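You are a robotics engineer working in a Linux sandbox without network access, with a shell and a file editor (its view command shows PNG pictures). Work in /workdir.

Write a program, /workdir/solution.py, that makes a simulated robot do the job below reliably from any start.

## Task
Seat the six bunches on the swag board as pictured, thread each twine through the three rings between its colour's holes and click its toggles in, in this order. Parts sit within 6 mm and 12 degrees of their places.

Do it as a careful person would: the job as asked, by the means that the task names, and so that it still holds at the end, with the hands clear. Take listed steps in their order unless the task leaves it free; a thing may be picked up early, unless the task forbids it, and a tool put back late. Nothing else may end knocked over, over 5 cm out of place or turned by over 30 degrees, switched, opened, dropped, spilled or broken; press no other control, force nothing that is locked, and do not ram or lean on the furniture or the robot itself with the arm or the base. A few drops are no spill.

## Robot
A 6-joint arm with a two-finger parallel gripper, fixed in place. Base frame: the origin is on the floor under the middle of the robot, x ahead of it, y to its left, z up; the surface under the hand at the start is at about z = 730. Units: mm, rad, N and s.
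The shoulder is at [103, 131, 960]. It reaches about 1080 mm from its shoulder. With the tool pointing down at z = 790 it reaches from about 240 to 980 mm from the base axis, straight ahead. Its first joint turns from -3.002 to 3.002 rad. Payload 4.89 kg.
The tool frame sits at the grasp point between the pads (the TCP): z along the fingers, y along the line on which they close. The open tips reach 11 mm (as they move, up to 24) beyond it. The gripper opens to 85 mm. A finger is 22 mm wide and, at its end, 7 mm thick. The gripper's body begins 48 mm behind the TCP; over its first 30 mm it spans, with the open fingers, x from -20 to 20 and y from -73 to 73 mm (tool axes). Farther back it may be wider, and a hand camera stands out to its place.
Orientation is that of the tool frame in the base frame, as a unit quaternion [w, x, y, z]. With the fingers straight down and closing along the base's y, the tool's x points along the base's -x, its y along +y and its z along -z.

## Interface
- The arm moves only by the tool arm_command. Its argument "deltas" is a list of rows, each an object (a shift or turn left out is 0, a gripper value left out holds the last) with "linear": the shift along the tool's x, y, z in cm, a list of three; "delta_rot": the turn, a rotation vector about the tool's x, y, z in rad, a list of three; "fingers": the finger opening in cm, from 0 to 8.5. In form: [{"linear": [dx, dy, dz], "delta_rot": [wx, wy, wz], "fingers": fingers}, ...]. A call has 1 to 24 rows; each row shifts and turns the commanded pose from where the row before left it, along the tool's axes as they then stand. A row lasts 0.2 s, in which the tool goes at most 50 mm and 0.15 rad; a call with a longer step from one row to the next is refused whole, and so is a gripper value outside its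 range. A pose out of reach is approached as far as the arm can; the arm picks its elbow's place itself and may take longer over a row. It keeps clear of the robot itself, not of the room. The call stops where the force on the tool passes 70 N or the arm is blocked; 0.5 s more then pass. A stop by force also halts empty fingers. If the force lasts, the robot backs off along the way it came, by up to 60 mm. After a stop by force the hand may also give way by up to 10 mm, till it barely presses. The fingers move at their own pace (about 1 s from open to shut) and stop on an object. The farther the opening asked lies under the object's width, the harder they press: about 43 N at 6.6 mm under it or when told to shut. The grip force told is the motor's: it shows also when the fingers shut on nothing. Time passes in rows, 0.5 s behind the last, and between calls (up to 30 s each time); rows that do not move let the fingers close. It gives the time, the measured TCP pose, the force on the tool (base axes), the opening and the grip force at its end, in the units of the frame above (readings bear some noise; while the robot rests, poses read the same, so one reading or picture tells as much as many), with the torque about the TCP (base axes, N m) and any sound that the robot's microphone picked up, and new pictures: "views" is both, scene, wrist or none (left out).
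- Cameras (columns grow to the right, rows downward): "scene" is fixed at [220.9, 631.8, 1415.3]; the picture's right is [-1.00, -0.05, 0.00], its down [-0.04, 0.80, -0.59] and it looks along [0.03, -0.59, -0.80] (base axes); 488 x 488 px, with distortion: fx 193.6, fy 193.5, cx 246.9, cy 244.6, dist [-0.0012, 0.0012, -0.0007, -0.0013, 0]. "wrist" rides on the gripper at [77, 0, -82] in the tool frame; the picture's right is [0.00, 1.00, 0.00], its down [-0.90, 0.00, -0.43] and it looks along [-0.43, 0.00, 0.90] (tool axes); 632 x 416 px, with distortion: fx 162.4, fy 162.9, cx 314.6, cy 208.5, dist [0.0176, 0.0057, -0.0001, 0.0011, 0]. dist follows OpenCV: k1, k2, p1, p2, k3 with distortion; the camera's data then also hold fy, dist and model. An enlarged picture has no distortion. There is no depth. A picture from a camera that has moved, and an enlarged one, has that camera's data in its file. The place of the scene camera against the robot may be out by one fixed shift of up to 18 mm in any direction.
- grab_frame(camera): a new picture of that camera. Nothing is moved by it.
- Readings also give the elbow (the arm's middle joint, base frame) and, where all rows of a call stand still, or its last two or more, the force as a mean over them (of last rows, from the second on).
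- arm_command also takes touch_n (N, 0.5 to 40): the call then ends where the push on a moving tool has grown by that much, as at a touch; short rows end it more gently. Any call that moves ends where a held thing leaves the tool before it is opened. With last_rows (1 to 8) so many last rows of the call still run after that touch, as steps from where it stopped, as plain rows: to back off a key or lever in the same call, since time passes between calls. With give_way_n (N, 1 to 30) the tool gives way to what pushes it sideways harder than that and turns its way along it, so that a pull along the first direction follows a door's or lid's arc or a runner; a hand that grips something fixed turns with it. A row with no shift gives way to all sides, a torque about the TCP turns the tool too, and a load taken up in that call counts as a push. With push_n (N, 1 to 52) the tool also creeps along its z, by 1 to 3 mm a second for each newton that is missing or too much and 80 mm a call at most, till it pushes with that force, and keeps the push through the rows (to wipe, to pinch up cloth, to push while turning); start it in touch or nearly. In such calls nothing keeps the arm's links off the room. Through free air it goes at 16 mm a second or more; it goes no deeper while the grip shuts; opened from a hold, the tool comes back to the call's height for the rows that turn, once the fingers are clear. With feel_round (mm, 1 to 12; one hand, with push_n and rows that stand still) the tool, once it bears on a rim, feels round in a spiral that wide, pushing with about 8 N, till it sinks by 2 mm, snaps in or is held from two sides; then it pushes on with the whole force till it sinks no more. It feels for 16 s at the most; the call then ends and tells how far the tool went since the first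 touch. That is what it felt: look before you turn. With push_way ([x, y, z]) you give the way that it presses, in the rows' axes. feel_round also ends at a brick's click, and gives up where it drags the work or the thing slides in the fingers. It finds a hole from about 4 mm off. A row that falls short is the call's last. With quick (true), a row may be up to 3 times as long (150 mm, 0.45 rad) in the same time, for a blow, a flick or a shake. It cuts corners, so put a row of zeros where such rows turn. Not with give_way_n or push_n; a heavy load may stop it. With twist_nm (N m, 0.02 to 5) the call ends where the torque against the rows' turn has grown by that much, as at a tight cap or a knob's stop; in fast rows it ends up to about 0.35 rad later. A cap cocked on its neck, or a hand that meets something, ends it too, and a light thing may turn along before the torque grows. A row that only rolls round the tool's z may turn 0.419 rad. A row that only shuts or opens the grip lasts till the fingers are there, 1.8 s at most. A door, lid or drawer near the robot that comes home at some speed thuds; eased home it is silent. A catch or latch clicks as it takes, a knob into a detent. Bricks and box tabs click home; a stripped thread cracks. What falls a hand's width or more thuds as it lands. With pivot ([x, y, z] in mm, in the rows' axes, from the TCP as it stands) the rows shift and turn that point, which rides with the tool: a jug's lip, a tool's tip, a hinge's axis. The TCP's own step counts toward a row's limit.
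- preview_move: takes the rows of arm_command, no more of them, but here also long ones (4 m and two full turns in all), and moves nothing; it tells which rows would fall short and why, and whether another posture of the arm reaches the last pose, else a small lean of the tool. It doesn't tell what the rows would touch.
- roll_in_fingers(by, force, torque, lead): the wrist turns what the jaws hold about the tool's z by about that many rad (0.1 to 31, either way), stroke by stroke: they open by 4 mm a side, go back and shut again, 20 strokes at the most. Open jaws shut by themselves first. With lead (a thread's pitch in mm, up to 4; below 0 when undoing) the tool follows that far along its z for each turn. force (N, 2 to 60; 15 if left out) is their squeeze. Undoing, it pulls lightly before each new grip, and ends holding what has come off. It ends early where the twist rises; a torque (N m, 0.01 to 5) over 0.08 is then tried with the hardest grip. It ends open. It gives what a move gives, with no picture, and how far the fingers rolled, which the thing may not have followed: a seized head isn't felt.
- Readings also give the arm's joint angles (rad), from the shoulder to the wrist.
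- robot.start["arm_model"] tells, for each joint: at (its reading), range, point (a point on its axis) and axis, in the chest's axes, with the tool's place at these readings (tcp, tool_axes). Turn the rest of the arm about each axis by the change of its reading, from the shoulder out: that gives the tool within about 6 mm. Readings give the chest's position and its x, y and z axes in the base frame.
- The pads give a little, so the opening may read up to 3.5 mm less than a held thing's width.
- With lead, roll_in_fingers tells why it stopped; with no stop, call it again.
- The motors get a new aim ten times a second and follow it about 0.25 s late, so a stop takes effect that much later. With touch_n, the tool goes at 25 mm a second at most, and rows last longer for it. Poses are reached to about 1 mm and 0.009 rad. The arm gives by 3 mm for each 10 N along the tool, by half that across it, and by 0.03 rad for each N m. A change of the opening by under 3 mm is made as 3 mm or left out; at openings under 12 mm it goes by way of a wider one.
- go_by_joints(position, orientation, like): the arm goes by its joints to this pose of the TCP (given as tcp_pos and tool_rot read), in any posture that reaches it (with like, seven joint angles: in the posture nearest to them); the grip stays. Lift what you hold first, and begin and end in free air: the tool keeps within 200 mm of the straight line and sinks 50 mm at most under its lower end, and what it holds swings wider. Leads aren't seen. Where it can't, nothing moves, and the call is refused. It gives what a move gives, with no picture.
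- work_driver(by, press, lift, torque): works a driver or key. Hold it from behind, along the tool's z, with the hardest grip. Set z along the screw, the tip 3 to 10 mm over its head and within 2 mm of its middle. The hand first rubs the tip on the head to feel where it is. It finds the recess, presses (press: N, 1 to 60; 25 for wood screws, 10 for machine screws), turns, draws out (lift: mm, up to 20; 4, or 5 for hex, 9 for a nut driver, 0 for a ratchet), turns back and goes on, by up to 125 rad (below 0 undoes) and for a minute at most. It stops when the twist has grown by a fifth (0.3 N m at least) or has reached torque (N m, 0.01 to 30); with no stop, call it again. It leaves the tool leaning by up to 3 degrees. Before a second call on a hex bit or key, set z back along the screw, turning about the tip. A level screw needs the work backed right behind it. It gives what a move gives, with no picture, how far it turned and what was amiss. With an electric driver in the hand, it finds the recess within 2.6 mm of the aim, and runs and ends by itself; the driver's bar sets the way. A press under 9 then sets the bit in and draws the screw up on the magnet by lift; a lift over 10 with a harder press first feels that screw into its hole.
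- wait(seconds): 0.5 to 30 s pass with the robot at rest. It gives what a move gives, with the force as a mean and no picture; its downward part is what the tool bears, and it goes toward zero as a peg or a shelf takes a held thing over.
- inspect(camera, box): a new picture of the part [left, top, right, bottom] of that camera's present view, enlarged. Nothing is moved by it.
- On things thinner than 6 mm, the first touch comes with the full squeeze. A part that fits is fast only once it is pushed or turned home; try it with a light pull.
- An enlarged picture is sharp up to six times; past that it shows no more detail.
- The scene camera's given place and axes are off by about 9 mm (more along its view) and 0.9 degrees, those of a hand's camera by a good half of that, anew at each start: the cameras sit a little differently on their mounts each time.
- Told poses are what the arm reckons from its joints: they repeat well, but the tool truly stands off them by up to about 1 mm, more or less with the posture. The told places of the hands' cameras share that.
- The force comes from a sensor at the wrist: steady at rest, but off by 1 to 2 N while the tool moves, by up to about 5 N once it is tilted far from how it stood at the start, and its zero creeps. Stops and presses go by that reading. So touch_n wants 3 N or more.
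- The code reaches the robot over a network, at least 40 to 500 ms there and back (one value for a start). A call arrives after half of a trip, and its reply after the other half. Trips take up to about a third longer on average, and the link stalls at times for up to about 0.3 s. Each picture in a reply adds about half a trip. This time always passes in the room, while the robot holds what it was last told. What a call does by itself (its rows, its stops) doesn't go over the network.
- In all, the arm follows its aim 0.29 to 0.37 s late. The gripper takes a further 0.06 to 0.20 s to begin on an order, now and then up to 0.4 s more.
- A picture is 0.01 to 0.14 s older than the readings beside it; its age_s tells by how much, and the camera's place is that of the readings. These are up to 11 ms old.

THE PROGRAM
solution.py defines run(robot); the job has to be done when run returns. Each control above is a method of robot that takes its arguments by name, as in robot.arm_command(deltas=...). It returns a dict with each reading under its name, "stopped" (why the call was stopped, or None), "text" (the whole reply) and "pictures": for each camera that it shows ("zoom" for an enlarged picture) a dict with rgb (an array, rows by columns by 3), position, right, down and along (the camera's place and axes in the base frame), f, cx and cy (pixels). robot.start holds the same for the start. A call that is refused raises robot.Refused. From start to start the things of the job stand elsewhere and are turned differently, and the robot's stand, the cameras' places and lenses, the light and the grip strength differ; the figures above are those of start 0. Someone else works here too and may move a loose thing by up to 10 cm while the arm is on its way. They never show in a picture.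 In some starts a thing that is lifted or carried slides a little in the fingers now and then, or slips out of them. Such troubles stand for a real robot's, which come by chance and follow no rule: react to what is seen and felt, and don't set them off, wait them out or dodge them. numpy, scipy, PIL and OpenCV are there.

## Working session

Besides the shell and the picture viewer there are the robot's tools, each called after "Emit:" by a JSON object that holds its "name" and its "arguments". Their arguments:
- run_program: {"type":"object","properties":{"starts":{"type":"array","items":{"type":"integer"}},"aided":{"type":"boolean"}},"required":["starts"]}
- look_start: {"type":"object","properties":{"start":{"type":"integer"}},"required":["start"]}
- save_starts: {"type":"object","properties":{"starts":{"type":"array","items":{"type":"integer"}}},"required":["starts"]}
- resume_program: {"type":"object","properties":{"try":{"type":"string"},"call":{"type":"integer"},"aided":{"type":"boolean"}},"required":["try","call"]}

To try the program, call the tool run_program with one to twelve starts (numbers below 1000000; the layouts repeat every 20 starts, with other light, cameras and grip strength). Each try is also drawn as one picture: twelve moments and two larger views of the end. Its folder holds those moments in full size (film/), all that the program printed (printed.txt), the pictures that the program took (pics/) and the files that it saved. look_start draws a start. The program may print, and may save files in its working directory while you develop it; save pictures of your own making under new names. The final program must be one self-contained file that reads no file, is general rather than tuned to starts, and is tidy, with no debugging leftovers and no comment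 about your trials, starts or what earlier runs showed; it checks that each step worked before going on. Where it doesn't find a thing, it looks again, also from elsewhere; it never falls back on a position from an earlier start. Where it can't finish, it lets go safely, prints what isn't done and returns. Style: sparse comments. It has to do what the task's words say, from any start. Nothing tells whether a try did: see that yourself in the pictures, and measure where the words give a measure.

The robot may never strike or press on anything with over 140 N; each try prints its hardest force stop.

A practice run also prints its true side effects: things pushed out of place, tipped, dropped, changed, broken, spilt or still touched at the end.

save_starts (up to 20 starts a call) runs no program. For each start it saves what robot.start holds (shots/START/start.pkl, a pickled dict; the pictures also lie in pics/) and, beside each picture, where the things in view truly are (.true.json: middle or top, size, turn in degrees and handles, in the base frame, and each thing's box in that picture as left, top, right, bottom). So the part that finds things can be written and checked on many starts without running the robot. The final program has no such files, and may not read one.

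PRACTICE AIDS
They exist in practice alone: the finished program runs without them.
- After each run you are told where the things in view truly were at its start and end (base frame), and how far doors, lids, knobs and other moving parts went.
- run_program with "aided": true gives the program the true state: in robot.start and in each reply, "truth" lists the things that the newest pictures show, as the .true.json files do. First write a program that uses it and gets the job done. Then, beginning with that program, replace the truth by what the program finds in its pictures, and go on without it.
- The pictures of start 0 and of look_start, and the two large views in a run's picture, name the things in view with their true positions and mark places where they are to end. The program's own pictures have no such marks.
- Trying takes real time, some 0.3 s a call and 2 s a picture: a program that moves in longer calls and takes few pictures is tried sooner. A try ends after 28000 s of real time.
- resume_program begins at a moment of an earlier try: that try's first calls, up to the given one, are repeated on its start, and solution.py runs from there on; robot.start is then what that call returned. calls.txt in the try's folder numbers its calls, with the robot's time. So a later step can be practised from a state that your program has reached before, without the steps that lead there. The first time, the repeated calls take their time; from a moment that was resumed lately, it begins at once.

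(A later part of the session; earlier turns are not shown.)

```bash
cd /workdir && cat solution.py | sed -n 1,520p
```

```text
"""Seat six bunches on the swag board, thread both twines and click their toggles in.

Work is done in the board's frame, in mm: u along the board toward the blue end,
v toward the rail with the holes, z up from the board's face.
"""
from collections import Counter
from functools import cached_property, partial
from itertools import product

import cv2
import numpy as np
from scipy import ndimage
from scipy.optimize import least_squares
from scipy.spatial.transform import Rotation

BOARD_HALF = (410.0, 180.0)
BOARD_THICKNESS = 11.0
TABLE_HEIGHT = 730.0
RAIL_TOP = 16.0
RAIL_EDGE = 141.4
# Boxes as (u0, u1, v0, v1, top): the rail with the holes, the rail with the notches.
RAILS = ((-380.0, 380.0, RAIL_EDGE, 174.0, RAIL_TOP), (-320.0, 320.0, 90.0, 100.0, 13.0))
HOLE_V = 158.0
HOLES = (("red", -345.0), ("red", -28.0), ("blue", 28.0), ("blue", 345.0))
DISC_RADIUS = 12.4
SLOTS = (-275.0, -185.0, -95.0, 95.0, 185.0, 275.0)
SEAT_V = 128.0
RING_RADIUS, RING_TUBE, RING_HEIGHT = 15.5, 2.6, 18.2

TIP = 24.0
FINGER_HALF_WIDTH, FINGER_THICKNESS = 11.0, 7.0
CAMERA_IN_TOOL = np.array([77.0, 0.0, -82.0])
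UP = np.array([0.0, 0.0, 1.0])
SIX_WAYS = np.vstack([np.eye(3), -np.eye(3)])


class Failed(Exception):
    pass


def vec(*values):
    return np.array(values, float)


def unit(v):
    return v / np.linalg.norm(v)


def turn(rotvec):
    return cv2.Rodrigues(np.asarray(rotvec, float))[0]


def rotvec_of(matrix):
    return Rotation.from_matrix(matrix).as_rotvec()


def rot_x(angle):
    return turn((angle, 0, 0))


def rot_y(angle):
    return turn((0, angle, 0))


def rot_z(angle):
    return turn((0, 0, angle))


def wrap(angle):
    return (angle + np.pi) % (2 * np.pi) - np.pi


def heading(direction):
    return float(np.arctan2(direction[1], direction[0]))


def level(yaw):
    return vec(np.cos(yaw), np.sin(yaw), 0)


def pointing_down(yaw, tilt=0.0, roll=0.0):
    """Tool axes with the camera's side toward yaw; a positive tilt swings the tips to that side."""
    return rot_z(yaw) @ np.diag([1.0, -1.0, -1.0]) @ rot_x(roll) @ rot_y(tilt)


class Frame:
    """A level frame within the robot's base frame."""

    def __init__(self, origin=(0, 0, 0), yaw=0.0):
        self.origin, self.yaw, self.axes = np.array(origin, float), yaw, rot_z(yaw)

    def from_base(self, points):
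        return (np.asarray(points, float) - self.origin) @ self.axes

    def to_base(self, points):
        return np.asarray(points, float) @ self.axes.T + self.origin


class View:
    """A picture with its camera's pose in a frame, corrected by the camera's mounting error."""

    def __init__(self, picture, frame, mount=np.zeros(6), hand=()):
        self.picture, self.rgb, self.hand = picture, picture["rgb"], hand
        told = np.array([picture["right"], picture["down"], picture["along"]], float).T
        left, _, right = np.linalg.svd(told)
        told = left @ right
        self.eye = frame.from_base(picture["position"] + told @ mount[:3])
        self.axes = frame.axes.T @ told @ turn(mount[3:])
        self.f = picture["f"]
        self.centre = vec(picture["cx"], picture["cy"])
        self.dist = picture.get("dist")

    def project(self, points):
        local = (np.asarray(points, float) - self.eye) @ self.axes
        flat = local[..., :2] / np.maximum(local[..., 2:], 1e-3)
        if self.dist is not None:
            r2 = np.minimum((flat ** 2).sum(-1, keepdims=True), 9.0)
            flat = flat * (1 + self.dist[0] * r2 + self.dist[1] * r2 ** 2)
        return self.centre + self.f * flat

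    def rays(self, pixels):
        flat = (np.asarray(pixels, float) - self.centre) / self.f
        return np.concatenate([flat, np.ones_like(flat[..., :1])], -1) @ self.axes.T

    def on_level(self, pixels, z):
        rays = self.rays(pixels)
        return self.eye + rays * (z - self.eye[2]) / rays[..., 2:]

    def shows(self, pixels, margin=1):
        height, width = self.rgb.shape[:2]
        x, y = pixels[..., 0], pixels[..., 1]
        return (x >= margin) & (y >= margin) & (x < width - 1 - margin) & (y < height - 1 - margin)

    def scale_at(self, point):
        """Pixels to the millimetre."""
        return self.f / max((point - self.eye) @ self.axes[:, 2], 1.0)

    @cached_property
    def logs(self):
        return np.log(cv2.GaussianBlur(self.rgb.astype(np.float32), (0, 0), 0.9) + 6)

    def tones_against_wood(self, undo_glare):
        """Brightness, red over green and blue over green, as logarithms relative to the board's wood."""
        red, green, blue = np.moveaxis(self.logs, -1, 0)
        tones = np.dstack([green, red - green, blue - green])
        pixels = self.project(level_grid((-400, -175), (400, 135), 4, 0))
        seen = self.sample(tones, pixels)[self.shows(pixels) & (self.sample(self.free, pixels) > 0.5)]
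        # Sunlit wood saturates the picture's red; only its blue still tells how bright it is.
        glaring = undo_glare & (seen[:, 0] + seen[:, 1] > np.log(250))
        wood = (seen[:, 2] < -0.12) & (seen[:, 1] > 0) & (seen[:, 1] < 0.33) & ~glaring
        usual = np.median(seen[wood], 0) if wood.sum() > 50 else vec(5.1, 0.15, -0.32)
        if glaring.sum() > 50:
            usual[0] = np.median((seen[:, 0] + seen[:, 2])[wood | glaring]) - usual[2]
        return tones - np.float32(usual)

    @cached_property
    def tones(self):
        return self.tones_against_wood(undo_glare=False)

    @cached_property
    def leaf_tones(self):
        """Leaves are darker than the wood and do not saturate along with it."""
        return self.tones_against_wood(undo_glare=True)

    @cached_property
    def free(self):
        """1 where the hand does not hide the scene."""
        return 1 - self.covered_by(self.hand)

    def covered_by(self, solids):
        mask = np.zeros(self.rgb.shape[:2], np.uint8)
        for corners in solids:
            cv2.fillConvexPoly(mask, cv2.convexHull(np.int32(np.round(np.clip(self.project(corners), -9999, 9999)))), 1)
        return np.float32(mask)

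    @cached_property
    def edges(self):
        """Thin edges as (cos, sin) of twice their normal's angle, weighted by how distinct they are."""
        red, green, blue = np.moveaxis(cv2.GaussianBlur(self.logs, (0, 0), 0.8), -1, 0)
        layers = np.dstack([0.3 * red + 0.5 * green + 0.2 * blue, 2 * (red - green), 1.5 * (green - blue)])
        dx, dy = cv2.Sobel(layers, -1, 1, 0) / 8, cv2.Sobel(layers, -1, 0, 1) / 8
        xx, yy, xy = (dx * dx).sum(-1), (dy * dy).sum(-1), (dx * dy).sum(-1)
        size, angle = np.sqrt(xx + yy), 0.5 * np.arctan2(2 * xy, xx - yy)
        pixels = np.stack(np.meshgrid(np.arange(size.shape[1]), np.arange(size.shape[0])), -1)
        across = np.stack([np.cos(angle), np.sin(angle)], -1)
        crest = (size >= self.sample(size, pixels + across)) & (size >= self.sample(size, pixels - across))
        weight = crest * size ** 2 / (size ** 2 + (1.5 * np.median(size) + 0.006) ** 2)
        weight *= cv2.erode(self.free, np.ones((5, 5)))
        return np.float32(np.dstack([weight * np.cos(2 * angle), weight * np.sin(2 * angle)]))

    def sample(self, image, pixels):
        flat = np.clip(pixels.reshape(-1, 2), -9, 9999).astype(np.float32)
        padded = np.pad(flat, ((0, -len(flat) % 1024), (0, 0))).reshape(-1, 1024, 2)
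        values = cv2.remap(image, padded, None, cv2.INTER_LINEAR, borderMode=cv2.BORDER_REPLICATE)
        return values.reshape(-1, *image.shape[2:])[:len(flat)].reshape(pixels.shape[:-1] + image.shape[2:])


def floor_under(points):
    """The height of the board's face or, beside it, of the table."""
    return np.where((np.abs(points[..., :2]) < BOARD_HALF).all(-1), 0.0, -BOARD_THICKNESS)


def box_corners(xs, ys, zs):
    return vec(*[(x, y, z) for x in xs for y in ys for z in zs])


def level_grid(low, high, cell, z):
    x, y = np.meshgrid(np.arange(low[0], high[0], cell), np.arange(low[1], high[1], cell))
    return np.stack([x, y, np.full_like(x, z, dtype=float)], -1)


# ---------------------------------------------------------------- finding the board

def board_guesses(views):
    """Likely frames of the board: a pale wooden oblong with the blue table all round it."""
    cell, reach = 10.0, 1300.0
    z = TABLE_HEIGHT + BOARD_THICKNESS
    grid = level_grid((-reach, -reach), (reach, reach), cell, z)
    inside, around = np.zeros((2,) + grid.shape[:2], np.float32)
    for view in views:
        pixels = view.project(grid)
        red, green, blue = np.moveaxis(view.sample(view.logs, pixels), -1, 0)
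        seen = view.shows(pixels) & (np.maximum(red, blue) > np.log(55))
        wood = (red - blue > 0.2) & (red - green < 0.3)
        table = (blue - red > 0.25) & (blue - green > 0.12)
        inside += seen * (wood - 2.0 * table - 0.2 * ~wood)
        around += seen * (table - 1.0 * wood - 0.3 * ~table)
    window = level_grid((-550, -550), (551, 551), cell, 0)
    guesses = []
    for yaw in np.radians(np.arange(0, 180, 3)):
        beyond = (np.abs((window @ rot_z(yaw))[..., :2]) - BOARD_HALF).max(-1)
        score = (cv2.filter2D(inside, -1, np.float32(beyond < 0), borderType=cv2.BORDER_CONSTANT)
                 + cv2.filter2D(around, -1, np.float32((beyond > 5) & (beyond < 75)), borderType=cv2.BORDER_CONSTANT))
        score[np.linalg.norm(grid[..., :2], axis=-1) > 950] = -np.inf
        best = np.unravel_index(score.argmax(), score.shape)
        facing = yaw if grid[best] @ rot_z(yaw)[:, 1] < 0 else yaw + np.pi
        guesses.append((score[best], Frame(grid[best], wrap(facing))))
    distinct = []
    for _, frame in sorted(guesses, key=lambda guess: -guess[0]):
        if all(np.linalg.norm(frame.origin - other.origin) > 150 or abs(wrap(frame.yaw - other.yaw)) > 0.4
               for other in distinct):
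            distinct.append(frame)
    return distinct[:3]


def dye(view, colour):
    """How strongly each pixel leans to a twine's colour; wood lies well under zero."""
    red, green, blue = np.moveaxis(view.logs, -1, 0)
    if colour == "blue":
        return blue - 0.5 * (red + green) - 0.12
    return red + 0.9 * blue - 1.9 * green - 0.36


def find_discs(view, colour):
    """The coloured discs round the holes, each as (middle, pixels on its rim)."""
    strength = dye(view, colour)
    outlines, _ = cv2.findContours(np.uint8(strength > 0), cv2.RETR_LIST, cv2.CHAIN_APPROX_NONE)
    angles = np.linspace(0, 2 * np.pi, 48, endpoint=False)
    spokes = np.stack([np.cos(angles), np.sin(angles), 0 * angles], -1)
    radii = np.linspace(DISC_RADIUS - 3.5, DISC_RADIUS + 3.0, 40)
    discs = []
    for outline in outlines:
        pixels = outline[:, 0].astype(float)
        if len(pixels) < 16 or not view.shows(pixels).all():
            continue
        rim = view.on_level(pixels, RAIL_TOP)
        middle = (rim.min(0) + rim.max(0)) / 2
        spread = np.linalg.norm(rim - middle, axis=1)
        if abs(spread.mean() - DISC_RADIUS) > 2.5 or spread.std() > 1.3:
            continue
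        profile = view.sample(strength, view.project(middle + spokes[:, None] * radii[:, None]))
        inner, outer = profile[:, :5].mean(1, keepdims=True), profile[:, -4:].mean(1, keepdims=True)
        share = np.clip((profile - outer) / np.maximum(inner - outer, 1e-3), 0, 1).mean(1)
        edge = middle + spokes * (radii[0] + share * (radii[-1] - radii[0]))[:, None]
        discs.append((middle, view.project(edge)))
    return discs


def hole_place(index):
    return vec(HOLES[index][1], HOLE_V, RAIL_TOP)


def frame_from_discs(views, frame):
    """The board's frame from three or more of its four discs, or None."""
    found = {colour: [middle for view in views for middle, _ in find_discs(view, colour)]
             for colour in ("red", "blue")}
    best = (2, 0.0, None)
    for first, second in ((0, 2), (0, 3), (1, 3)):
        for red in found["red"]:
            for blue in found["blue"]:
                span = HOLES[second][1] - HOLES[first][1]
                misfit = abs(np.linalg.norm(blue - red) / span - 1)
                if misfit > 0.07:
                    continue
                along = (blue - red) / span
                middle = red - along * HOLES[first][1]
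                count = sum(any(np.linalg.norm(middle + along * u - other) < 14 for other in found[colour])
                            for colour, u in HOLES)
                if (count, -misfit) > best[:2]:
                    yaw = heading(along)
                    origin = middle - rot_z(yaw) @ vec(0, HOLE_V, RAIL_TOP)
                    best = (count, -misfit, Frame(frame.to_base(origin), frame.yaw + yaw))
    return best[2]


def calibrate(sightings, frame):
    """The board's frame and the camera's mounting error that best explain (picture, hole, rim) sightings."""
    def unpack(x):
        return Frame(frame.origin + x[6:9], frame.yaw + x[9]), x[:6]

    def misfits(x):
        trial, mount = unpack(x)
        rims = [np.linalg.norm(View(picture, trial, mount).on_level(rim, RAIL_TOP) - hole_place(hole), axis=1)
                for picture, hole, rim in sightings]
        return np.concatenate([np.concatenate(rims) - x[10], x[:3] / 20, x[3:6] * 5])

    fit = least_squares(misfits, np.r_[np.zeros(10), DISC_RADIUS], loss="soft_l1", f_scale=0.4,
                        x_scale=[1, 1, 1, 0.01, 0.01, 0.01, 1, 1, 1, 0.01, 1])
    return (*unpack(fit.x), float(np.median(np.abs(fit.fun))))


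# ---------------------------------------------------------------- seeing the bunches

# The tones of the leaves, in the pictured order from the red end, and those of other things.
LEAVES = {"teal": (-0.3, -0.62, 0.21), "white": (-0.1, -0.17, 0.2), "red": (-1.3, 0.9, 0.2),
          "green": (-0.25, -0.42, -0.26), "purple": (-0.7, 0.2, 0.85), "black": (-0.8, -0.29, 0.25)}
BACKGROUNDS = ((-0.1, 0.0, 0.0), (-0.7, 0.0, 0.0), (-0.35, 0.22, -0.1), (-0.45, -0.38, 0.5), (-0.3, -0.7, 0.85))
LEAF_OFFSET = vec(-88.0, 0.0, -6.0)
STEM_OFFSET = vec(-39.0, 0.0, -8.7)
RING_CIRCLE = vec(*[(RING_RADIUS * np.cos(a), 0, RING_RADIUS * np.sin(a)) for a in np.radians(np.arange(0, 360, 8))])


def spin(roll, pitch, yaw):
    """Axes for arrays of angles; x heads toward yaw and rises by pitch."""
    return Rotation.from_euler("xyz", np.stack([roll, -pitch, yaw], -1)).as_matrix()


class Part:
    """A rigid thing: place is (u, v, z, roll, pitch, yaw), and its x axis leads to the ring or the pin."""

    def __init__(self, place, score=0.0):
        self.place, self.score = np.array(place, float), score
        self.middle, self.axes = self.place[:3], spin(*self.place[3:])
        self.roll, self.pitch, self.yaw = self.place[3:]
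        self.axis = self.axes[:, 0]

    def at(self, points):
        return self.middle + np.asarray(points, float) @ self.axes.T


def search(score, starts, spread, rounds, count=160):
    """Climb to the best of score(places) by sampling ever more closely round the best places so far."""
    random = np.random.default_rng(0)
    places = np.atleast_2d(starts)
    for shrink in np.geomspace(1, 0.12, rounds):
        drawn = places[random.integers(len(places), size=count)]
        drawn = drawn + shrink * spread * random.normal(size=drawn.shape) * (random.random(drawn.shape) < 0.6)
        pool = np.vstack([places, places.mean(0), drawn])
        scores = score(pool)
        order = np.argsort(-scores)[:8]
        places = pool[order]
    return places[0], float(scores[order[0]])


def bunch_tubes():
    """Ring, collar and stem as tube sections (middle, direction, radius), about the ring's middle."""
    tubes = [(RING_RADIUS * vec(np.cos(a), 0, np.sin(a)), vec(-np.sin(a), 0, np.cos(a)), RING_TUBE)
             for a in np.radians(np.arange(-165, 166, 10))]
    tubes += [(vec(x, 0, -8.7), vec(1, 0, 0), 8.6) for x in np.linspace(-23.8, -19.4, 5)]
    tubes += [(vec(x, 0, -8.7), vec(1, 0, 0), 5.9) for x in np.linspace(-53, -31, 14)]
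    tubes += [(vec(x, 7.4 * np.sin(a), 7.4 * np.cos(a) - 8.7), vec(0, np.cos(a), -np.sin(a)), 0.0)
              for x in (-26.4, -17.2) for a in np.radians((-50, -30, 30, 50))]
    return [np.array(column) for column in zip(*tubes)]


BUNCH_TUBES = bunch_tubes()


def bunch_outline(view, places):
    """Pixels on the outline of a bunch at each of the places, and the outline's directions."""
    middles, directions, radii = BUNCH_TUBES
    axes = spin(*places[:, 3:].T).transpose(0, 2, 1)
    middles, directions = places[:, None, :3] + middles @ axes, directions @ axes
    aside = np.cross(directions, middles - view.eye)
    aside *= radii[:, None] / np.linalg.norm(aside, axis=-1, keepdims=True)
    runs = view.project(middles + directions) - view.project(middles)
    return view.project(np.hstack([middles + aside, middles - aside])), np.hstack([runs, runs])


def edge_match(views, near, blur):
    """A score for places of a bunch: how well its outline lies on edges, blurred by that many mm."""
    fields = []
    for view in views:
        sigma = max(blur * view.scale_at(near), 0.8)
        fields.append(cv2.GaussianBlur(view.edges, (0, 0), sigma) * sigma * 2.5)

    def score(places):
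        total = 0
        for view, field in zip(views, fields):
            pixels, runs = bunch_outline(view, places)
            found = view.sample(field, pixels) * view.shows(pixels)[..., None]
            x, y = runs[..., 0], runs[..., 1]
            agree = (found[..., 0] * (y * y - x * x) - found[..., 1] * 2 * x * y) / (x * x + y * y + 1e-6)
            total = total + np.clip(agree, -0.3, 1.0).mean(1)
        lowest = places[:, 2] - RING_RADIUS * np.abs(np.cos(places[:, 3])) - RING_TUBE
        return total / len(views) - 0.03 * np.maximum(floor_under(places) - 3 - lowest, 0)
    return score


def fit_bunch(views, guess, reach=4.0, level=False):
    """Refine a bunch's place; level keeps its height and lean as they are."""
    place, loose = guess.place, vec(1, 1, 0, 0, 0, 1) if level else vec(1, 1, 0.7, 2.0, 0.7, 1)
    for blur in [blur for blur in (3.0, 1.4, 0.6) if blur < reach]:
        spread = min(reach, 2.2 * blur) * vec(1, 1, 1, 0.025, 0.025, 0.025) * loose
        place, score = search(edge_match(views, guess.middle, blur), place, spread, 7)
    ring = Part(place).at(RING_CIRCLE)
    tone = np.vstack([view.sample(view.tones, view.project(ring)) for view in views])
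    wooden = np.mean(tone[:, 1] - tone[:, 2] > 0.1)
    return Part(place, score * min(0.4 + 1.2 * wooden, 1))


def level_bunch_round(view, leaves):
    """The likeliest place of a bunch that lies level with its leaves at that spot."""
    yaws, back, aside = np.meshgrid(np.radians(np.arange(-180, 180, 3)), np.arange(70, 108, 3.0),
                                    np.arange(-9, 10, 3.0), indexing="ij")
    zero = 0 * yaws
    places = np.stack([leaves[0] + back * np.cos(yaws) - aside * np.sin(yaws),
                       leaves[1] + back * np.sin(yaws) + aside * np.cos(yaws),
                       zero + RING_HEIGHT, zero, zero, yaws], -1).reshape(len(yaws), -1, 6)
    score = edge_match([view], leaves, 1.4)
    scores = np.array([score(row) for row in places])
    best = scores.max(1)
    peaks = np.nonzero(best == ndimage.maximum_filter1d(best, 7, mode="wrap"))[0]
    fits = [fit_bunch([view], Part(places[i, scores[i].argmax()]), 2.5, level=True)
            for i in peaks[np.argsort(-best[peaks])[:3]]]
    return max(fits, key=lambda part: part.score)


def leaning_bunch_round(views, leaves, others):
    """The likeliest place of a bunch that has fallen anyhow with its leaves at that spot, the others apart."""
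    drawn = np.random.default_rng(0).uniform((-1.7, -0.45, -np.pi, 72, -12, 6, 0), (1.7, 0.6, np.pi, 106, 12, 6, 28),
                                             (80000, 7))
    middles = leaves + drawn[:, 6:] * UP + (spin(*drawn[:, :3].T) @ drawn[:, 3:6, None])[..., 0]
    places = np.c_[middles, drawn[:, :3]][(middles[:, 2] > floor_under(middles)) & (middles[:, 2] < 70)]
    scores = np.concatenate(list(map(edge_match(views, leaves, 3.0), np.array_split(places, 60))))
    fits = []
    for _ in range(12):
        place = places[scores.argmax()]
        scores[(np.linalg.norm(places[:, :3] - place[:3], axis=1) < 9) & (np.abs(places[:, 3] - place[3]) < 0.6)] = -1
        fits.append(fit_bunch(views, Part(place), 6.0))
    return max(fits, key=lambda part: part.score - any(np.linalg.norm(part.middle - other.middle) < 12
                                                       for other in others))


def leaf_kinds(tone):
    """For each tone relative to the board: its index in LEAVES, or a higher one."""
    kinds = vec(*LEAVES.values(), *BACKGROUNDS)
    return (((tone[..., None, :] - kinds) * vec(0.22, 1, 1)) ** 2).sum(-1).argmin(-1)


def find_leaves(views, name, low=(-520, -290), high=(520, 200)):
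    """Spots where leaves of that colour lie, best first, each as (share of a disc they fill, spot)."""
    cell = 2.0
    grid = level_grid(low, high, cell, RING_HEIGHT + LEAF_OFFSET[2])
    votes, seen = np.zeros((2,) + grid.shape[:2], np.float32)
    for view in views:
        pixels = view.project(grid)
        shown = view.shows(pixels) * view.sample(view.free, pixels)
        tone = view.sample(view.leaf_tones, pixels)
        light = np.float32(tone[..., 0])
        rough = cv2.GaussianBlur(np.abs(light - cv2.medianBlur(light, 5)), (0, 0), 2)
        votes += shown * (leaf_kinds(tone) == list(LEAVES).index(name)) * np.clip(rough / 0.03 - 0.3, 0, 1)
        seen += shown
    filled = cv2.GaussianBlur(votes / np.maximum(seen, 1), (0, 0), 15 / cell)
    peaks = (filled == ndimage.maximum_filter(filled, 25)) & (filled > 0.16)
    return sorted(zip(filled[peaks], grid[peaks]), key=lambda peak: -peak[0])


# ---------------------------------------------------------------- seeing the toggles

# Along a toggle's axis: where the twine enters, where the taper ends, the face, the end of the pin.
REAR, SHOULDER, FACE, PIN_END = -16.0, -9.7, 14.6, 25.0
TOGGLE_FLAT, TOGGLE_RIDGE, PIN_RADIUS = 6.5, 7.5, 3.0


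def prism(*sections):
    return vec(*[(x, radius * np.sin(a), radius * np.cos(a)) for x, radius in sections
                 for a in np.radians(np.arange(0, 360, 60))])


TOGGLE_BODY = prism((REAR, 4.0), (SHOULDER, TOGGLE_RIDGE), (FACE, TOGGLE_RIDGE))
TOGGLE_PIN = prism((FACE, 3.2), (PIN_END, 3.2))
COMPASS = vec(*[(np.cos(a), np.sin(a)) for a in np.radians(np.arange(0, 360, 12))])


def ring_solids(rings, tube):
    solids = []
    for ring in rings:
        middles = ring.at([RING_RADIUS * vec(np.cos(a), 0, np.sin(a)) for a in np.radians(np.arange(0, 361, 20))])
        ball = tube * np.vstack([SIX_WAYS, box_corners(*[(-0.58, 0.58)] * 3)])
        solids += [np.vstack([a + ball, b + ball]) for a, b in zip(middles, middles[1:])]
    return solids


def twine_colour(view, colour):
    """From -1 to 1: whether each pixel has the twine's colour and is not the table."""
    _, redness, blueness = np.moveaxis(view.tones, -1, 0)
    if colour == "red":
        lead = np.minimum(redness + 0.9 * blueness - 0.36, 0.6 * redness - blueness + 0.1)
    else:
        pixels = np.stack(np.meshgrid(*[np.arange(size) for size in view.rgb.shape[1::-1]]), -1)
        outside = (np.abs(view.on_level(pixels, 0)[..., :2]) > vec(*BOARD_HALF) - 2).any(-1)
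        table = blueness[outside & (blueness > 0.3) & (blueness < 0.65)]
        bluer = 2.5 * (blueness - (np.median(table) if len(table) > 500 else 0.5) - 0.1)
        lead = np.minimum(np.where(outside, bluer, blueness - 0.5 * redness - 0.48), 0.05 - redness)
    return np.clip(lead / 0.1, 0, 1) + np.clip((lead + 0.1) / 0.08, -1, 0)


def toggle_evidence(view, colour, rings=(), twin=None):
    """Like twine_colour, but neutral on the discs, on a twin toggle and where a ring or the hand may hide a toggle."""
```

Emit:
{"name": "run_program", "arguments": {"starts": [140,141,142,143,144,145,146,147,148,149]}}

```text
start 140: the program ran to its end; ended at 1141 s after 710 calls; force stops 0; side effects: none; picture: runs/073_start140/film.png
truly, at the start (base frame, mm): ringed willow bunch middle [539.0, -366.0, 759.0], turned 45.0 degrees; ringed bud bunch middle [688.0, -218.0, 759.0], turned 45.0 degrees; ringed berry bunch middle [391.0, -515.0, 759.0], turned 45.0 degrees; ringed fern bunch middle [762.0, -143.0, 759.0], turned 45.0 degrees; ringed heather bunch middle [465.0, -440.0, 759.0], turned 45.0 degrees; ringed eucalyptus bunch middle [614.0, -292.0, 759.0], turned 45.0 degrees; red twine middle [251.0, -520.0, 743.0]; red toggle middle [333.0, -633.0, 747.0], turned 45.0 degrees; red toggle middle [364.0, -602.0, 747.0], turned 45.0 degrees; blue twine middle [767.0, -3.0, 743.0]; blue toggle middle [881.0, -86.0, 747.0], turned 45.0 degrees; blue toggle middle [850.0, -117.0, 747.0], turned 45.0 degrees; swag board middle [509.0, -262.0, 743.0], turned 45.0 degrees; swag leaflet middle [809.0, -485.0, 863.0], turned -146.0 degrees
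truly, at the end (base frame, mm): ringed willow bunch middle [262.0, -403.0, 759.0], turned 45.0 degrees; ringed bud bunch middle [325.0, -339.0, 759.0], turned 45.0 degrees; ringed berry bunch middle [389.0, -276.0, 759.0], turned 45.0 degrees; ringed fern bunch middle [522.0, -142.0, 759.0], turned 45.0 degrees; ringed heather bunch middle [587.0, -78.0, 759.0], turned 45.0 degrees; ringed eucalyptus bunch middle [650.0, -15.0, 759.0], turned 45.0 degrees; red twine middle [261.0, -329.0, 756.0]; red toggle middle [153.0, -393.0, 767.0], turned 153.0 degrees; red toggle middle [377.0, -169.0, 767.0], turned -128.0 degrees; blue twine middle [576.0, -14.0, 757.0]; blue toggle middle [641.0, 95.0, 767.0], turned -133.0 degrees; blue toggle middle [417.0, -130.0, 767.0], turned 101.0 degrees; swag board middle [509.0, -262.0, 743.0], turned 45.0 degrees
Done: six bunches seated, two twines threaded, four toggles in.

start 141: the program ran to its end; ended at 1062 s after 627 calls; force stops 0; side effects: none; picture: runs/073_start141/film.png
truly, at the start (base frame, mm): ringed willow bunch middle [610.0, -507.0, 759.0], turned 45.0 degrees; ringed bud bunch middle [759.0, -359.0, 759.0], turned 45.0 degrees; ringed berry bunch middle [462.0, -656.0, 759.0], turned 45.0 degrees; ringed fern bunch middle [833.0, -284.0, 759.0], turned 45.0 degrees; ringed heather bunch middle [536.0, -582.0, 759.0], turned 45.0 degrees; ringed eucalyptus bunch middle [684.0, -433.0, 759.0], turned 45.0 degrees; red twine middle [322.0, -661.0, 743.0]; red toggle middle [404.0, -774.0, 747.0], turned 45.0 degrees; red toggle middle [435.0, -743.0, 747.0], turned 45.0 degrees; blue twine middle [838.0, -145.0, 743.0]; blue toggle middle [951.0, -227.0, 747.0], turned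 45.0 degrees; blue toggle middle [920.0, -258.0, 747.0], turned 45.0 degrees
truly, at the end (base frame, mm): ringed willow bunch middle [332.0, -544.0, 759.0], turned 45.0 degrees; ringed bud bunch middle [397.0, -481.0, 759.0], turned 45.0 degrees; ringed berry bunch middle [460.0, -416.0, 759.0], turned 45.0 degrees; ringed fern bunch middle [593.0, -282.0, 759.0], turned 45.0 degrees; ringed heather bunch middle [657.0, -218.0, 759.0], turned 45.0 degrees; ringed eucalyptus bunch middle [720.0, -155.0, 759.0], turned 45.0 degrees; red twine middle [330.0, -471.0, 755.0]; red toggle middle [448.0, -310.0, 767.0], turned -129.0 degrees; blue twine middle [649.0, -151.0, 755.0]; blue toggle middle [712.0, -47.0, 767.0], turned -150.0 degrees; blue toggle middle [488.0, -271.0, 767.0], turned -166.0 degrees; swag board middle [580.0, -403.0, 743.0], turned 45.0 degrees
Done: six bunches seated, two twines threaded, four toggles in.

start 142: the program ran to its end; ended at 875 s after 620 calls; force stops 0; side effects: none; picture: runs/073_start142/film.png
truly, at the start (base frame, mm): ringed willow bunch middle [433.0, -472.0, 759.0], turned 45.0 degrees; ringed bud bunch middle [582.0, -324.0, 759.0], turned 45.0 degrees; ringed berry bunch middle [285.0, -621.0, 759.0], turned 45.0 degrees; ringed fern bunch middle [656.0, -249.0, 759.0], turned 45.0 degrees; ringed heather bunch middle [359.0, -546.0, 759.0], turned 45.0 degrees; ringed eucalyptus bunch middle [508.0, -398.0, 759.0], turned 45.0 degrees; red twine middle [145.0, -626.0, 743.0]; red toggle middle [227.0, -739.0, 747.0], turned 45.0 degrees; red toggle middle [258.0, -708.0, 747.0], turned 45.0 degrees; blue twine middle [661.0, -110.0, 743.0]; blue toggle middle [775.0, -192.0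, 747.0], turned 45.0 degrees; blue toggle middle [743.0, -223.0, 747.0], turned 45.0 degrees; swag board middle [403.0, -368.0, 743.0], turned 45.0 degrees
truly, at the end (base frame, mm): ringed willow bunch middle [154.0, -509.0, 759.0], turned 45.0 degrees; ringed bud bunch middle [219.0, -446.0, 759.0], turned 45.0 degrees; ringed berry bunch middle [281.0, -381.0, 759.0], turned 45.0 degrees; ringed fern bunch middle [416.0, -248.0, 759.0], turned 45.0 degrees; ringed heather bunch middle [479.0, -183.0, 759.0], turned 45.0 degrees; ringed eucalyptus bunch middle [544.0, -120.0, 759.0], turned 45.0 degrees; red twine middle [150.0, -435.0, 754.0]; red toggle middle [47.0, -499.0, 767.0], turned 151.0 degrees; red toggle middle [271.0, -275.0, 767.0], turned 169.0 degrees; blue twine middle [469.0, -121.0, 756.0]; blue toggle middle [535.0, -11.0, 767.0], turned -134.0 degrees; blue toggle middle [310.0, -235.0, 767.0], turned -20.0 degrees; swag board middle [403.0, -368.0, 743.0], turned 45.0 degrees
Done: six bunches seated, two twines threaded, four toggles in.

start 143: the program ran to its end; ended at 1071 s after 651 calls; force stops 0; side effects: none; picture: runs/073_start143/film.png
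truly, at the start (base frame, mm): ringed willow bunch middle [590.0, -78.0, 759.0], turned 90.0 degrees; ringed bud bunch middle [590.0, 132.0, 759.0], turned 90.0 degrees; ringed berry bunch middle [590.0, -288.0, 759.0], turned 90.0 degrees; ringed fern bunch middle [590.0, 238.0, 759.0], turned 90.0 degrees; ringed heather bunch middle [590.0, -182.0, 759.0], turned 90.0 degrees; ringed eucalyptus bunch middle [590.0, 28.0, 759.0], turned 90.0 degrees; red twine middle [495.0, -390.0, 743.0]; red toggle middle [633.0, -412.0, 747.0], turned 90.0 degrees; red toggle middle [633.0, -368.0, 747.0], turned 90.0 degrees; blue twine middle [495.0, 340.0, 743.0]; blue toggle middle [633.0, 362.0, 747.0], turned 90.0 degrees; blue toggle middle [633.0, 318.0, 747.0], turned 90.0 degrees; swag board middle [495.0, -25.0, 743.0], turned 90.0 degrees
truly, at the end (base frame, mm): ringed willow bunch middle [419.0, -301.0, 759.0], turned 89.0 degrees; ringed bud bunch middle [420.0, -211.0, 759.0], turned 90.0 degrees; ringed berry bunch middle [419.0, -121.0, 759.0], turned 90.0 degrees; ringed fern bunch middle [420.0, 70.0, 759.0], turned 90.0 degrees; ringed heather bunch middle [420.0, 159.0, 759.0], turned 90.0 degrees; ringed eucalyptus bunch middle [419.0, 249.0, 759.0], turned 90.0 degrees; red twine middle [366.0, -250.0, 754.0]; red toggle middle [336.0, -370.0, 767.0], turned -91.0 degrees; red toggle middle [336.0, -53.0, 767.0], turned -115.0 degrees; blue twine middle [366.0, 200.0, 754.0]; blue toggle middle [336.0, 320.0, 767.0], turned -89.0 degrees; blue toggle middle [336.0, 3.0, 767.0], turned -155.0 degrees; swag board middle [495.0, -25.0, 743.0], turned 90.0 degrees
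Done: six bunches seated, two twines threaded, four toggles in.

start 144: the program ran to its end; ended at 937 s after 615 calls; force stops 0; side effects: none; picture: runs/073_start144/film.png
truly, at the start (base frame, mm): ringed willow bunch middle [610.0, -437.0, 759.0], turned 45.0 degrees; ringed bud bunch middle [759.0, -288.0, 759.0], turned 45.0 degrees; ringed berry bunch middle [462.0, -585.0, 759.0], turned 45.0 degrees; ringed fern bunch middle [833.0, -214.0, 759.0], turned 45.0 degrees; ringed heather bunch middle [536.0, -511.0, 759.0], turned 45.0 degrees; ringed eucalyptus bunch middle [684.0, -363.0, 759.0], turned 45.0 degrees; red twine middle [322.0, -590.0, 743.0]; red toggle middle [404.0, -704.0, 747.0], turned 45.0 degrees; red toggle middle [435.0, -673.0, 747.0], turned 45.0 degrees; blue twine middle [838.0, -74.0, 743.0]; blue toggle middle [951.0, -157.0, 747.0], turned 45.0 degrees; blue toggle middle [920.0, -188.0, 747.0], turned 45.0 degrees
truly, at the end (base frame, mm): ringed willow bunch middle [331.0, -474.0, 759.0], turned 45.0 degrees; ringed bud bunch middle [395.0, -410.0, 759.0], turned 45.0 degrees; ringed berry bunch middle [459.0, -346.0, 759.0], turned 45.0 degrees; ringed fern bunch middle [592.0, -211.0, 759.0], turned 45.0 degrees; ringed heather bunch middle [657.0, -149.0, 759.0], turned 45.0 degrees; ringed eucalyptus bunch middle [718.0, -82.0, 759.0], turned 46.0 degrees; red twine middle [332.0, -400.0, 756.0]; red toggle middle [447.0, -240.0, 767.0], turned 110.0 degrees; blue twine middle [644.0, -79.0, 756.0]; blue toggle middle [711.0, 24.0, 767.0], turned -134.0 degrees; blue toggle middle [487.0, -201.0, 767.0], turned -20.0 degrees; swag board middle [580.0, -332.0, 743.0], turned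 45.0 degrees
Done: six bunches seated, two twines threaded, four toggles in.

start 145: the program ran to its end; ended at 1116 s after 647 calls; force stops 0; side effects: none; picture: runs/073_start145/film.png
truly, at the start (base frame, mm): ringed willow bunch middle [504.0, -472.0, 759.0], turned 45.0 degrees; ringed bud bunch middle [652.0, -324.0, 759.0], turned 45.0 degrees; ringed berry bunch middle [355.0, -621.0, 759.0], turned 45.0 degrees; ringed fern bunch middle [727.0, -249.0, 759.0], turned 45.0 degrees; ringed heather bunch middle [430.0, -546.0, 759.0], turned 45.0 degrees; ringed eucalyptus bunch middle [578.0, -398.0, 759.0], turned 45.0 degrees; red twine middle [216.0, -626.0, 743.0]; red toggle middle [298.0, -739.0, 747.0], turned 45.0 degrees; red toggle middle [329.0, -708.0, 747.0], turned 45.0 degrees; blue twine middle [732.0, -110.0, 743.0]; blue toggle middle [845.0, -192.0, 747.0], turned 45.0 degrees; blue toggle middle [814.0, -223.0, 747.0], turned 45.0 degrees; swag board middle [474.0, -368.0, 743.0], turned 45.0 degrees
truly, at the end (base frame, mm): ringed willow bunch middle [226.0, -510.0, 759.0], turned 45.0 degrees; ringed bud bunch middle [289.0, -446.0, 759.0], turned 45.0 degrees; ringed berry bunch middle [353.0, -382.0, 759.0], turned 45.0 degrees; ringed fern bunch middle [487.0, -247.0, 759.0], turned 45.0 degrees; ringed heather bunch middle [550.0, -183.0, 759.0], turned 45.0 degrees; ringed eucalyptus bunch middle [612.0, -119.0, 759.0], turned 45.0 degrees; red twine middle [226.0, -436.0, 756.0]; red toggle middle [117.0, -499.0, 766.0], turned 172.0 degrees; red toggle middle [341.0, -275.0, 767.0], turned 171.0 degrees; blue twine middle [540.0, -121.0, 756.0]; blue toggle middle [605.0, -11.0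, 767.0], turned -107.0 degrees; blue toggle middle [381.0, -236.0, 767.0], turned -106.0 degrees; swag board middle [474.0, -368.0, 743.0], turned 45.0 degrees
Done: six bunches seated, two twines threaded, four toggles in.

start 146: the program ran to its end; ended at 1216 s after 661 calls; force stops 0; side effects: none; picture: runs/073_start146/film.png
truly, at the start (base frame, mm): ringed willow bunch middle [539.0, -437.0, 759.0], turned 45.0 degrees; ringed bud bunch middle [688.0, -288.0, 759.0], turned 45.0 degrees; ringed berry bunch middle [391.0, -585.0, 759.0], turned 45.0 degrees; ringed fern bunch middle [762.0, -214.0, 759.0], turned 45.0 degrees; ringed heather bunch middle [465.0, -511.0, 759.0], turned 45.0 degrees; ringed eucalyptus bunch middle [614.0, -363.0, 759.0], turned 45.0 degrees; red twine middle [251.0, -590.0, 743.0]; blue twine middle [767.0, -74.0, 743.0]; blue toggle middle [881.0, -157.0, 747.0], turned 45.0 degrees; blue toggle middle [850.0, -188.0, 747.0], turned 45.0 degrees; swag board middle [509.0, -332.0, 743.0], turned 45.0 degrees
truly, at the end (base frame, mm): ringed willow bunch middle [261.0, -473.0, 759.0], turned 45.0 degrees; ringed bud bunch middle [325.0, -410.0, 759.0], turned 45.0 degrees; ringed berry bunch middle [388.0, -346.0, 759.0], turned 45.0 degrees; ringed fern bunch middle [523.0, -212.0, 759.0], turned 45.0 degrees; ringed heather bunch middle [585.0, -148.0, 759.0], turned 45.0 degrees; ringed eucalyptus bunch middle [650.0, -85.0, 759.0], turned 45.0 degrees; red twine middle [261.0, -400.0, 757.0]; red toggle middle [377.0, -240.0, 767.0], turned -129.0 degrees; blue twine middle [575.0, -88.0, 756.0]; blue toggle middle [641.0, 24.0, 767.0], turned -134.0 degrees; blue toggle middle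 [417.0, -200.0, 767.0], turned -103.0 degrees; swag board middle [509.0, -332.0, 743.0], turned 45.0 degrees
Done: six bunches seated, two twines threaded, four toggles in.

start 147: the program ran to its end; ended at 728 s after 534 calls; force stops 0; side effects: none; picture: runs/073_start147/film.png
truly, at the start (base frame, mm): ringed willow bunch middle [504.0, -472.0, 759.0], turned 45.0 degrees; ringed bud bunch middle [653.0, -323.0, 759.0], turned 45.0 degrees; ringed berry bunch middle [356.0, -620.0, 759.0], turned 45.0 degrees; ringed fern bunch middle [727.0, -249.0, 759.0], turned 45.0 degrees; ringed heather bunch middle [430.0, -546.0, 759.0], turned 45.0 degrees; ringed eucalyptus bunch middle [578.0, -398.0, 759.0], turned 45.0 degrees; red twine middle [216.0, -626.0, 743.0]; red toggle middle [298.0, -739.0, 747.0], turned 45.0 degrees; red toggle middle [329.0, -708.0, 747.0], turned 45.0 degrees; blue twine middle [732.0, -109.0, 743.0]; blue toggle middle [845.0, -192.0, 747.0], turned 45.0 degrees; blue toggle middle [814.0, -223.0, 747.0], turned 45.0 degrees; swag board middle [474.0, -368.0, 743.0], turned 45.0 degrees
truly, at the end (base frame, mm): ringed willow bunch middle [227.0, -509.0, 759.0], turned 45.0 degrees; ringed bud bunch middle [290.0, -445.0, 759.0], turned 45.0 degrees; ringed berry bunch middle [354.0, -381.0, 759.0], turned 45.0 degrees; ringed fern bunch middle [488.0, -247.0, 759.0], turned 45.0 degrees; ringed heather bunch middle [552.0, -184.0, 759.0], turned 45.0 degrees; ringed eucalyptus bunch middle [616.0, -120.0, 759.0], turned 46.0 degrees; red twine middle [212.0, -466.0, 751.0]; red toggle middle [118.0, -499.0, 767.0], turned 174.0 degrees; blue twine middle [615.0, -142.0, 748.0]; blue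 toggle middle [845.0, -191.0, 747.0], turned 46.0 degrees; swag board middle [474.0, -368.0, 743.0], turned 45.0 degrees
Stopped: a red toggle was not found
Not done: click in the outer red toggle; click in the inner red toggle; click in the inner blue toggle; click in the outer blue toggle

start 148: the program ran to its end; ended at 884 s after 663 calls; force stops 0; side effects: none; picture: runs/073_start148/film.png
truly, at the start (base frame, mm): ringed willow bunch middle [575.0, -543.0, 759.0], turned 45.0 degrees; ringed bud bunch middle [723.0, -394.0, 759.0], turned 45.0 degrees; ringed berry bunch middle [426.0, -691.0, 759.0], turned 45.0 degrees; ringed fern bunch middle [816.0, -318.0, 759.0], turned 51.0 degrees; ringed heather bunch middle [500.0, -617.0, 759.0], turned 45.0 degrees; ringed eucalyptus bunch middle [649.0, -469.0, 759.0], turned 45.0 degrees; red twine middle [286.0, -696.0, 743.0]; red toggle middle [369.0, -810.0, 747.0], turned 45.0 degrees; red toggle middle [400.0, -779.0, 747.0], turned 45.0 degrees; blue twine middle [802.0, -180.0, 743.0]; blue toggle middle [916.0, -263.0, 747.0], turned 45.0 degrees; blue toggle middle [885.0, -294.0, 747.0], turned 45.0 degrees; swag board middle [544.0, -438.0, 743.0], turned 45.0 degrees
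truly, at the end (base frame, mm): ringed willow bunch middle [297.0, -580.0, 759.0], turned 45.0 degrees; ringed bud bunch middle [361.0, -516.0, 759.0], turned 45.0 degrees; ringed berry bunch middle [425.0, -452.0, 759.0], turned 45.0 degrees; ringed fern bunch middle [559.0, -318.0, 759.0], turned 45.0 degrees; ringed heather bunch middle [622.0, -254.0, 759.0], turned 45.0 degrees; ringed eucalyptus bunch middle [687.0, -191.0, 759.0], turned 46.0 degrees; red twine middle [300.0, -503.0, 755.0]; red toggle middle [412.0, -346.0, 767.0], turned 170.0 degrees; blue twine middle [614.0, -187.0, 755.0]; blue toggle middle [676.0, -82.0, 767.0], turned -132.0 degrees; blue toggle middle [452.0, -306.0, 767.0], turned -106.0 degrees; swag board middle [545.0, -438.0, 743.0], turned 45.0 degrees
Done: six bunches seated, two twines threaded, four toggles in.

start 149: the program ran to its end; ended at 1055 s after 627 calls; force stops 0; side effects: none; picture: runs/073_start149/film.png
truly, at the start (base frame, mm): ringed willow bunch middle [610.0, -507.0, 759.0], turned 45.0 degrees; ringed bud bunch middle [759.0, -359.0, 759.0], turned 45.0 degrees; ringed berry bunch middle [462.0, -656.0, 759.0], turned 45.0 degrees; ringed fern bunch middle [833.0, -284.0, 759.0], turned 45.0 degrees; ringed heather bunch middle [536.0, -582.0, 759.0], turned 45.0 degrees; ringed eucalyptus bunch middle [684.0, -433.0, 759.0], turned 45.0 degrees; red twine middle [322.0, -661.0, 743.0]; red toggle middle [404.0, -774.0, 747.0], turned 45.0 degrees; red toggle middle [435.0, -743.0, 747.0], turned 45.0 degrees; blue twine middle [838.0, -145.0, 743.0]; blue toggle middle [951.0, -227.0, 747.0], turned 45.0 degrees; blue toggle middle [920.0, -258.0, 747.0], turned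 45.0 degrees; swag board middle [580.0, -403.0, 743.0], turned 45.0 degrees
truly, at the end (base frame, mm): ringed willow bunch middle [333.0, -544.0, 759.0], turned 45.0 degrees; ringed bud bunch middle [397.0, -480.0, 759.0], turned 45.0 degrees; ringed berry bunch middle [459.0, -416.0, 759.0], turned 45.0 degrees; ringed fern bunch middle [594.0, -282.0, 759.0], turned 45.0 degrees; ringed heather bunch middle [658.0, -218.0, 759.0], turned 45.0 degrees; ringed eucalyptus bunch middle [722.0, -155.0, 759.0], turned 46.0 degrees; red twine middle [336.0, -468.0, 756.0]; red toggle middle [224.0, -535.0, 766.0], turned -165.0 degrees; red toggle middle [448.0, -310.0, 767.0], turned -159.0 degrees; blue twine middle [647.0, -156.0, 756.0]; blue toggle middle [712.0, -47.0, 767.0], turned -165.0 degrees; blue toggle middle [487.0, -271.0, 767.0], turned 11.0 degrees; swag board middle [580.0, -403.0, 743.0], turned 45.0 degrees
Done: six bunches seated, two twines threaded, four toggles in.
```

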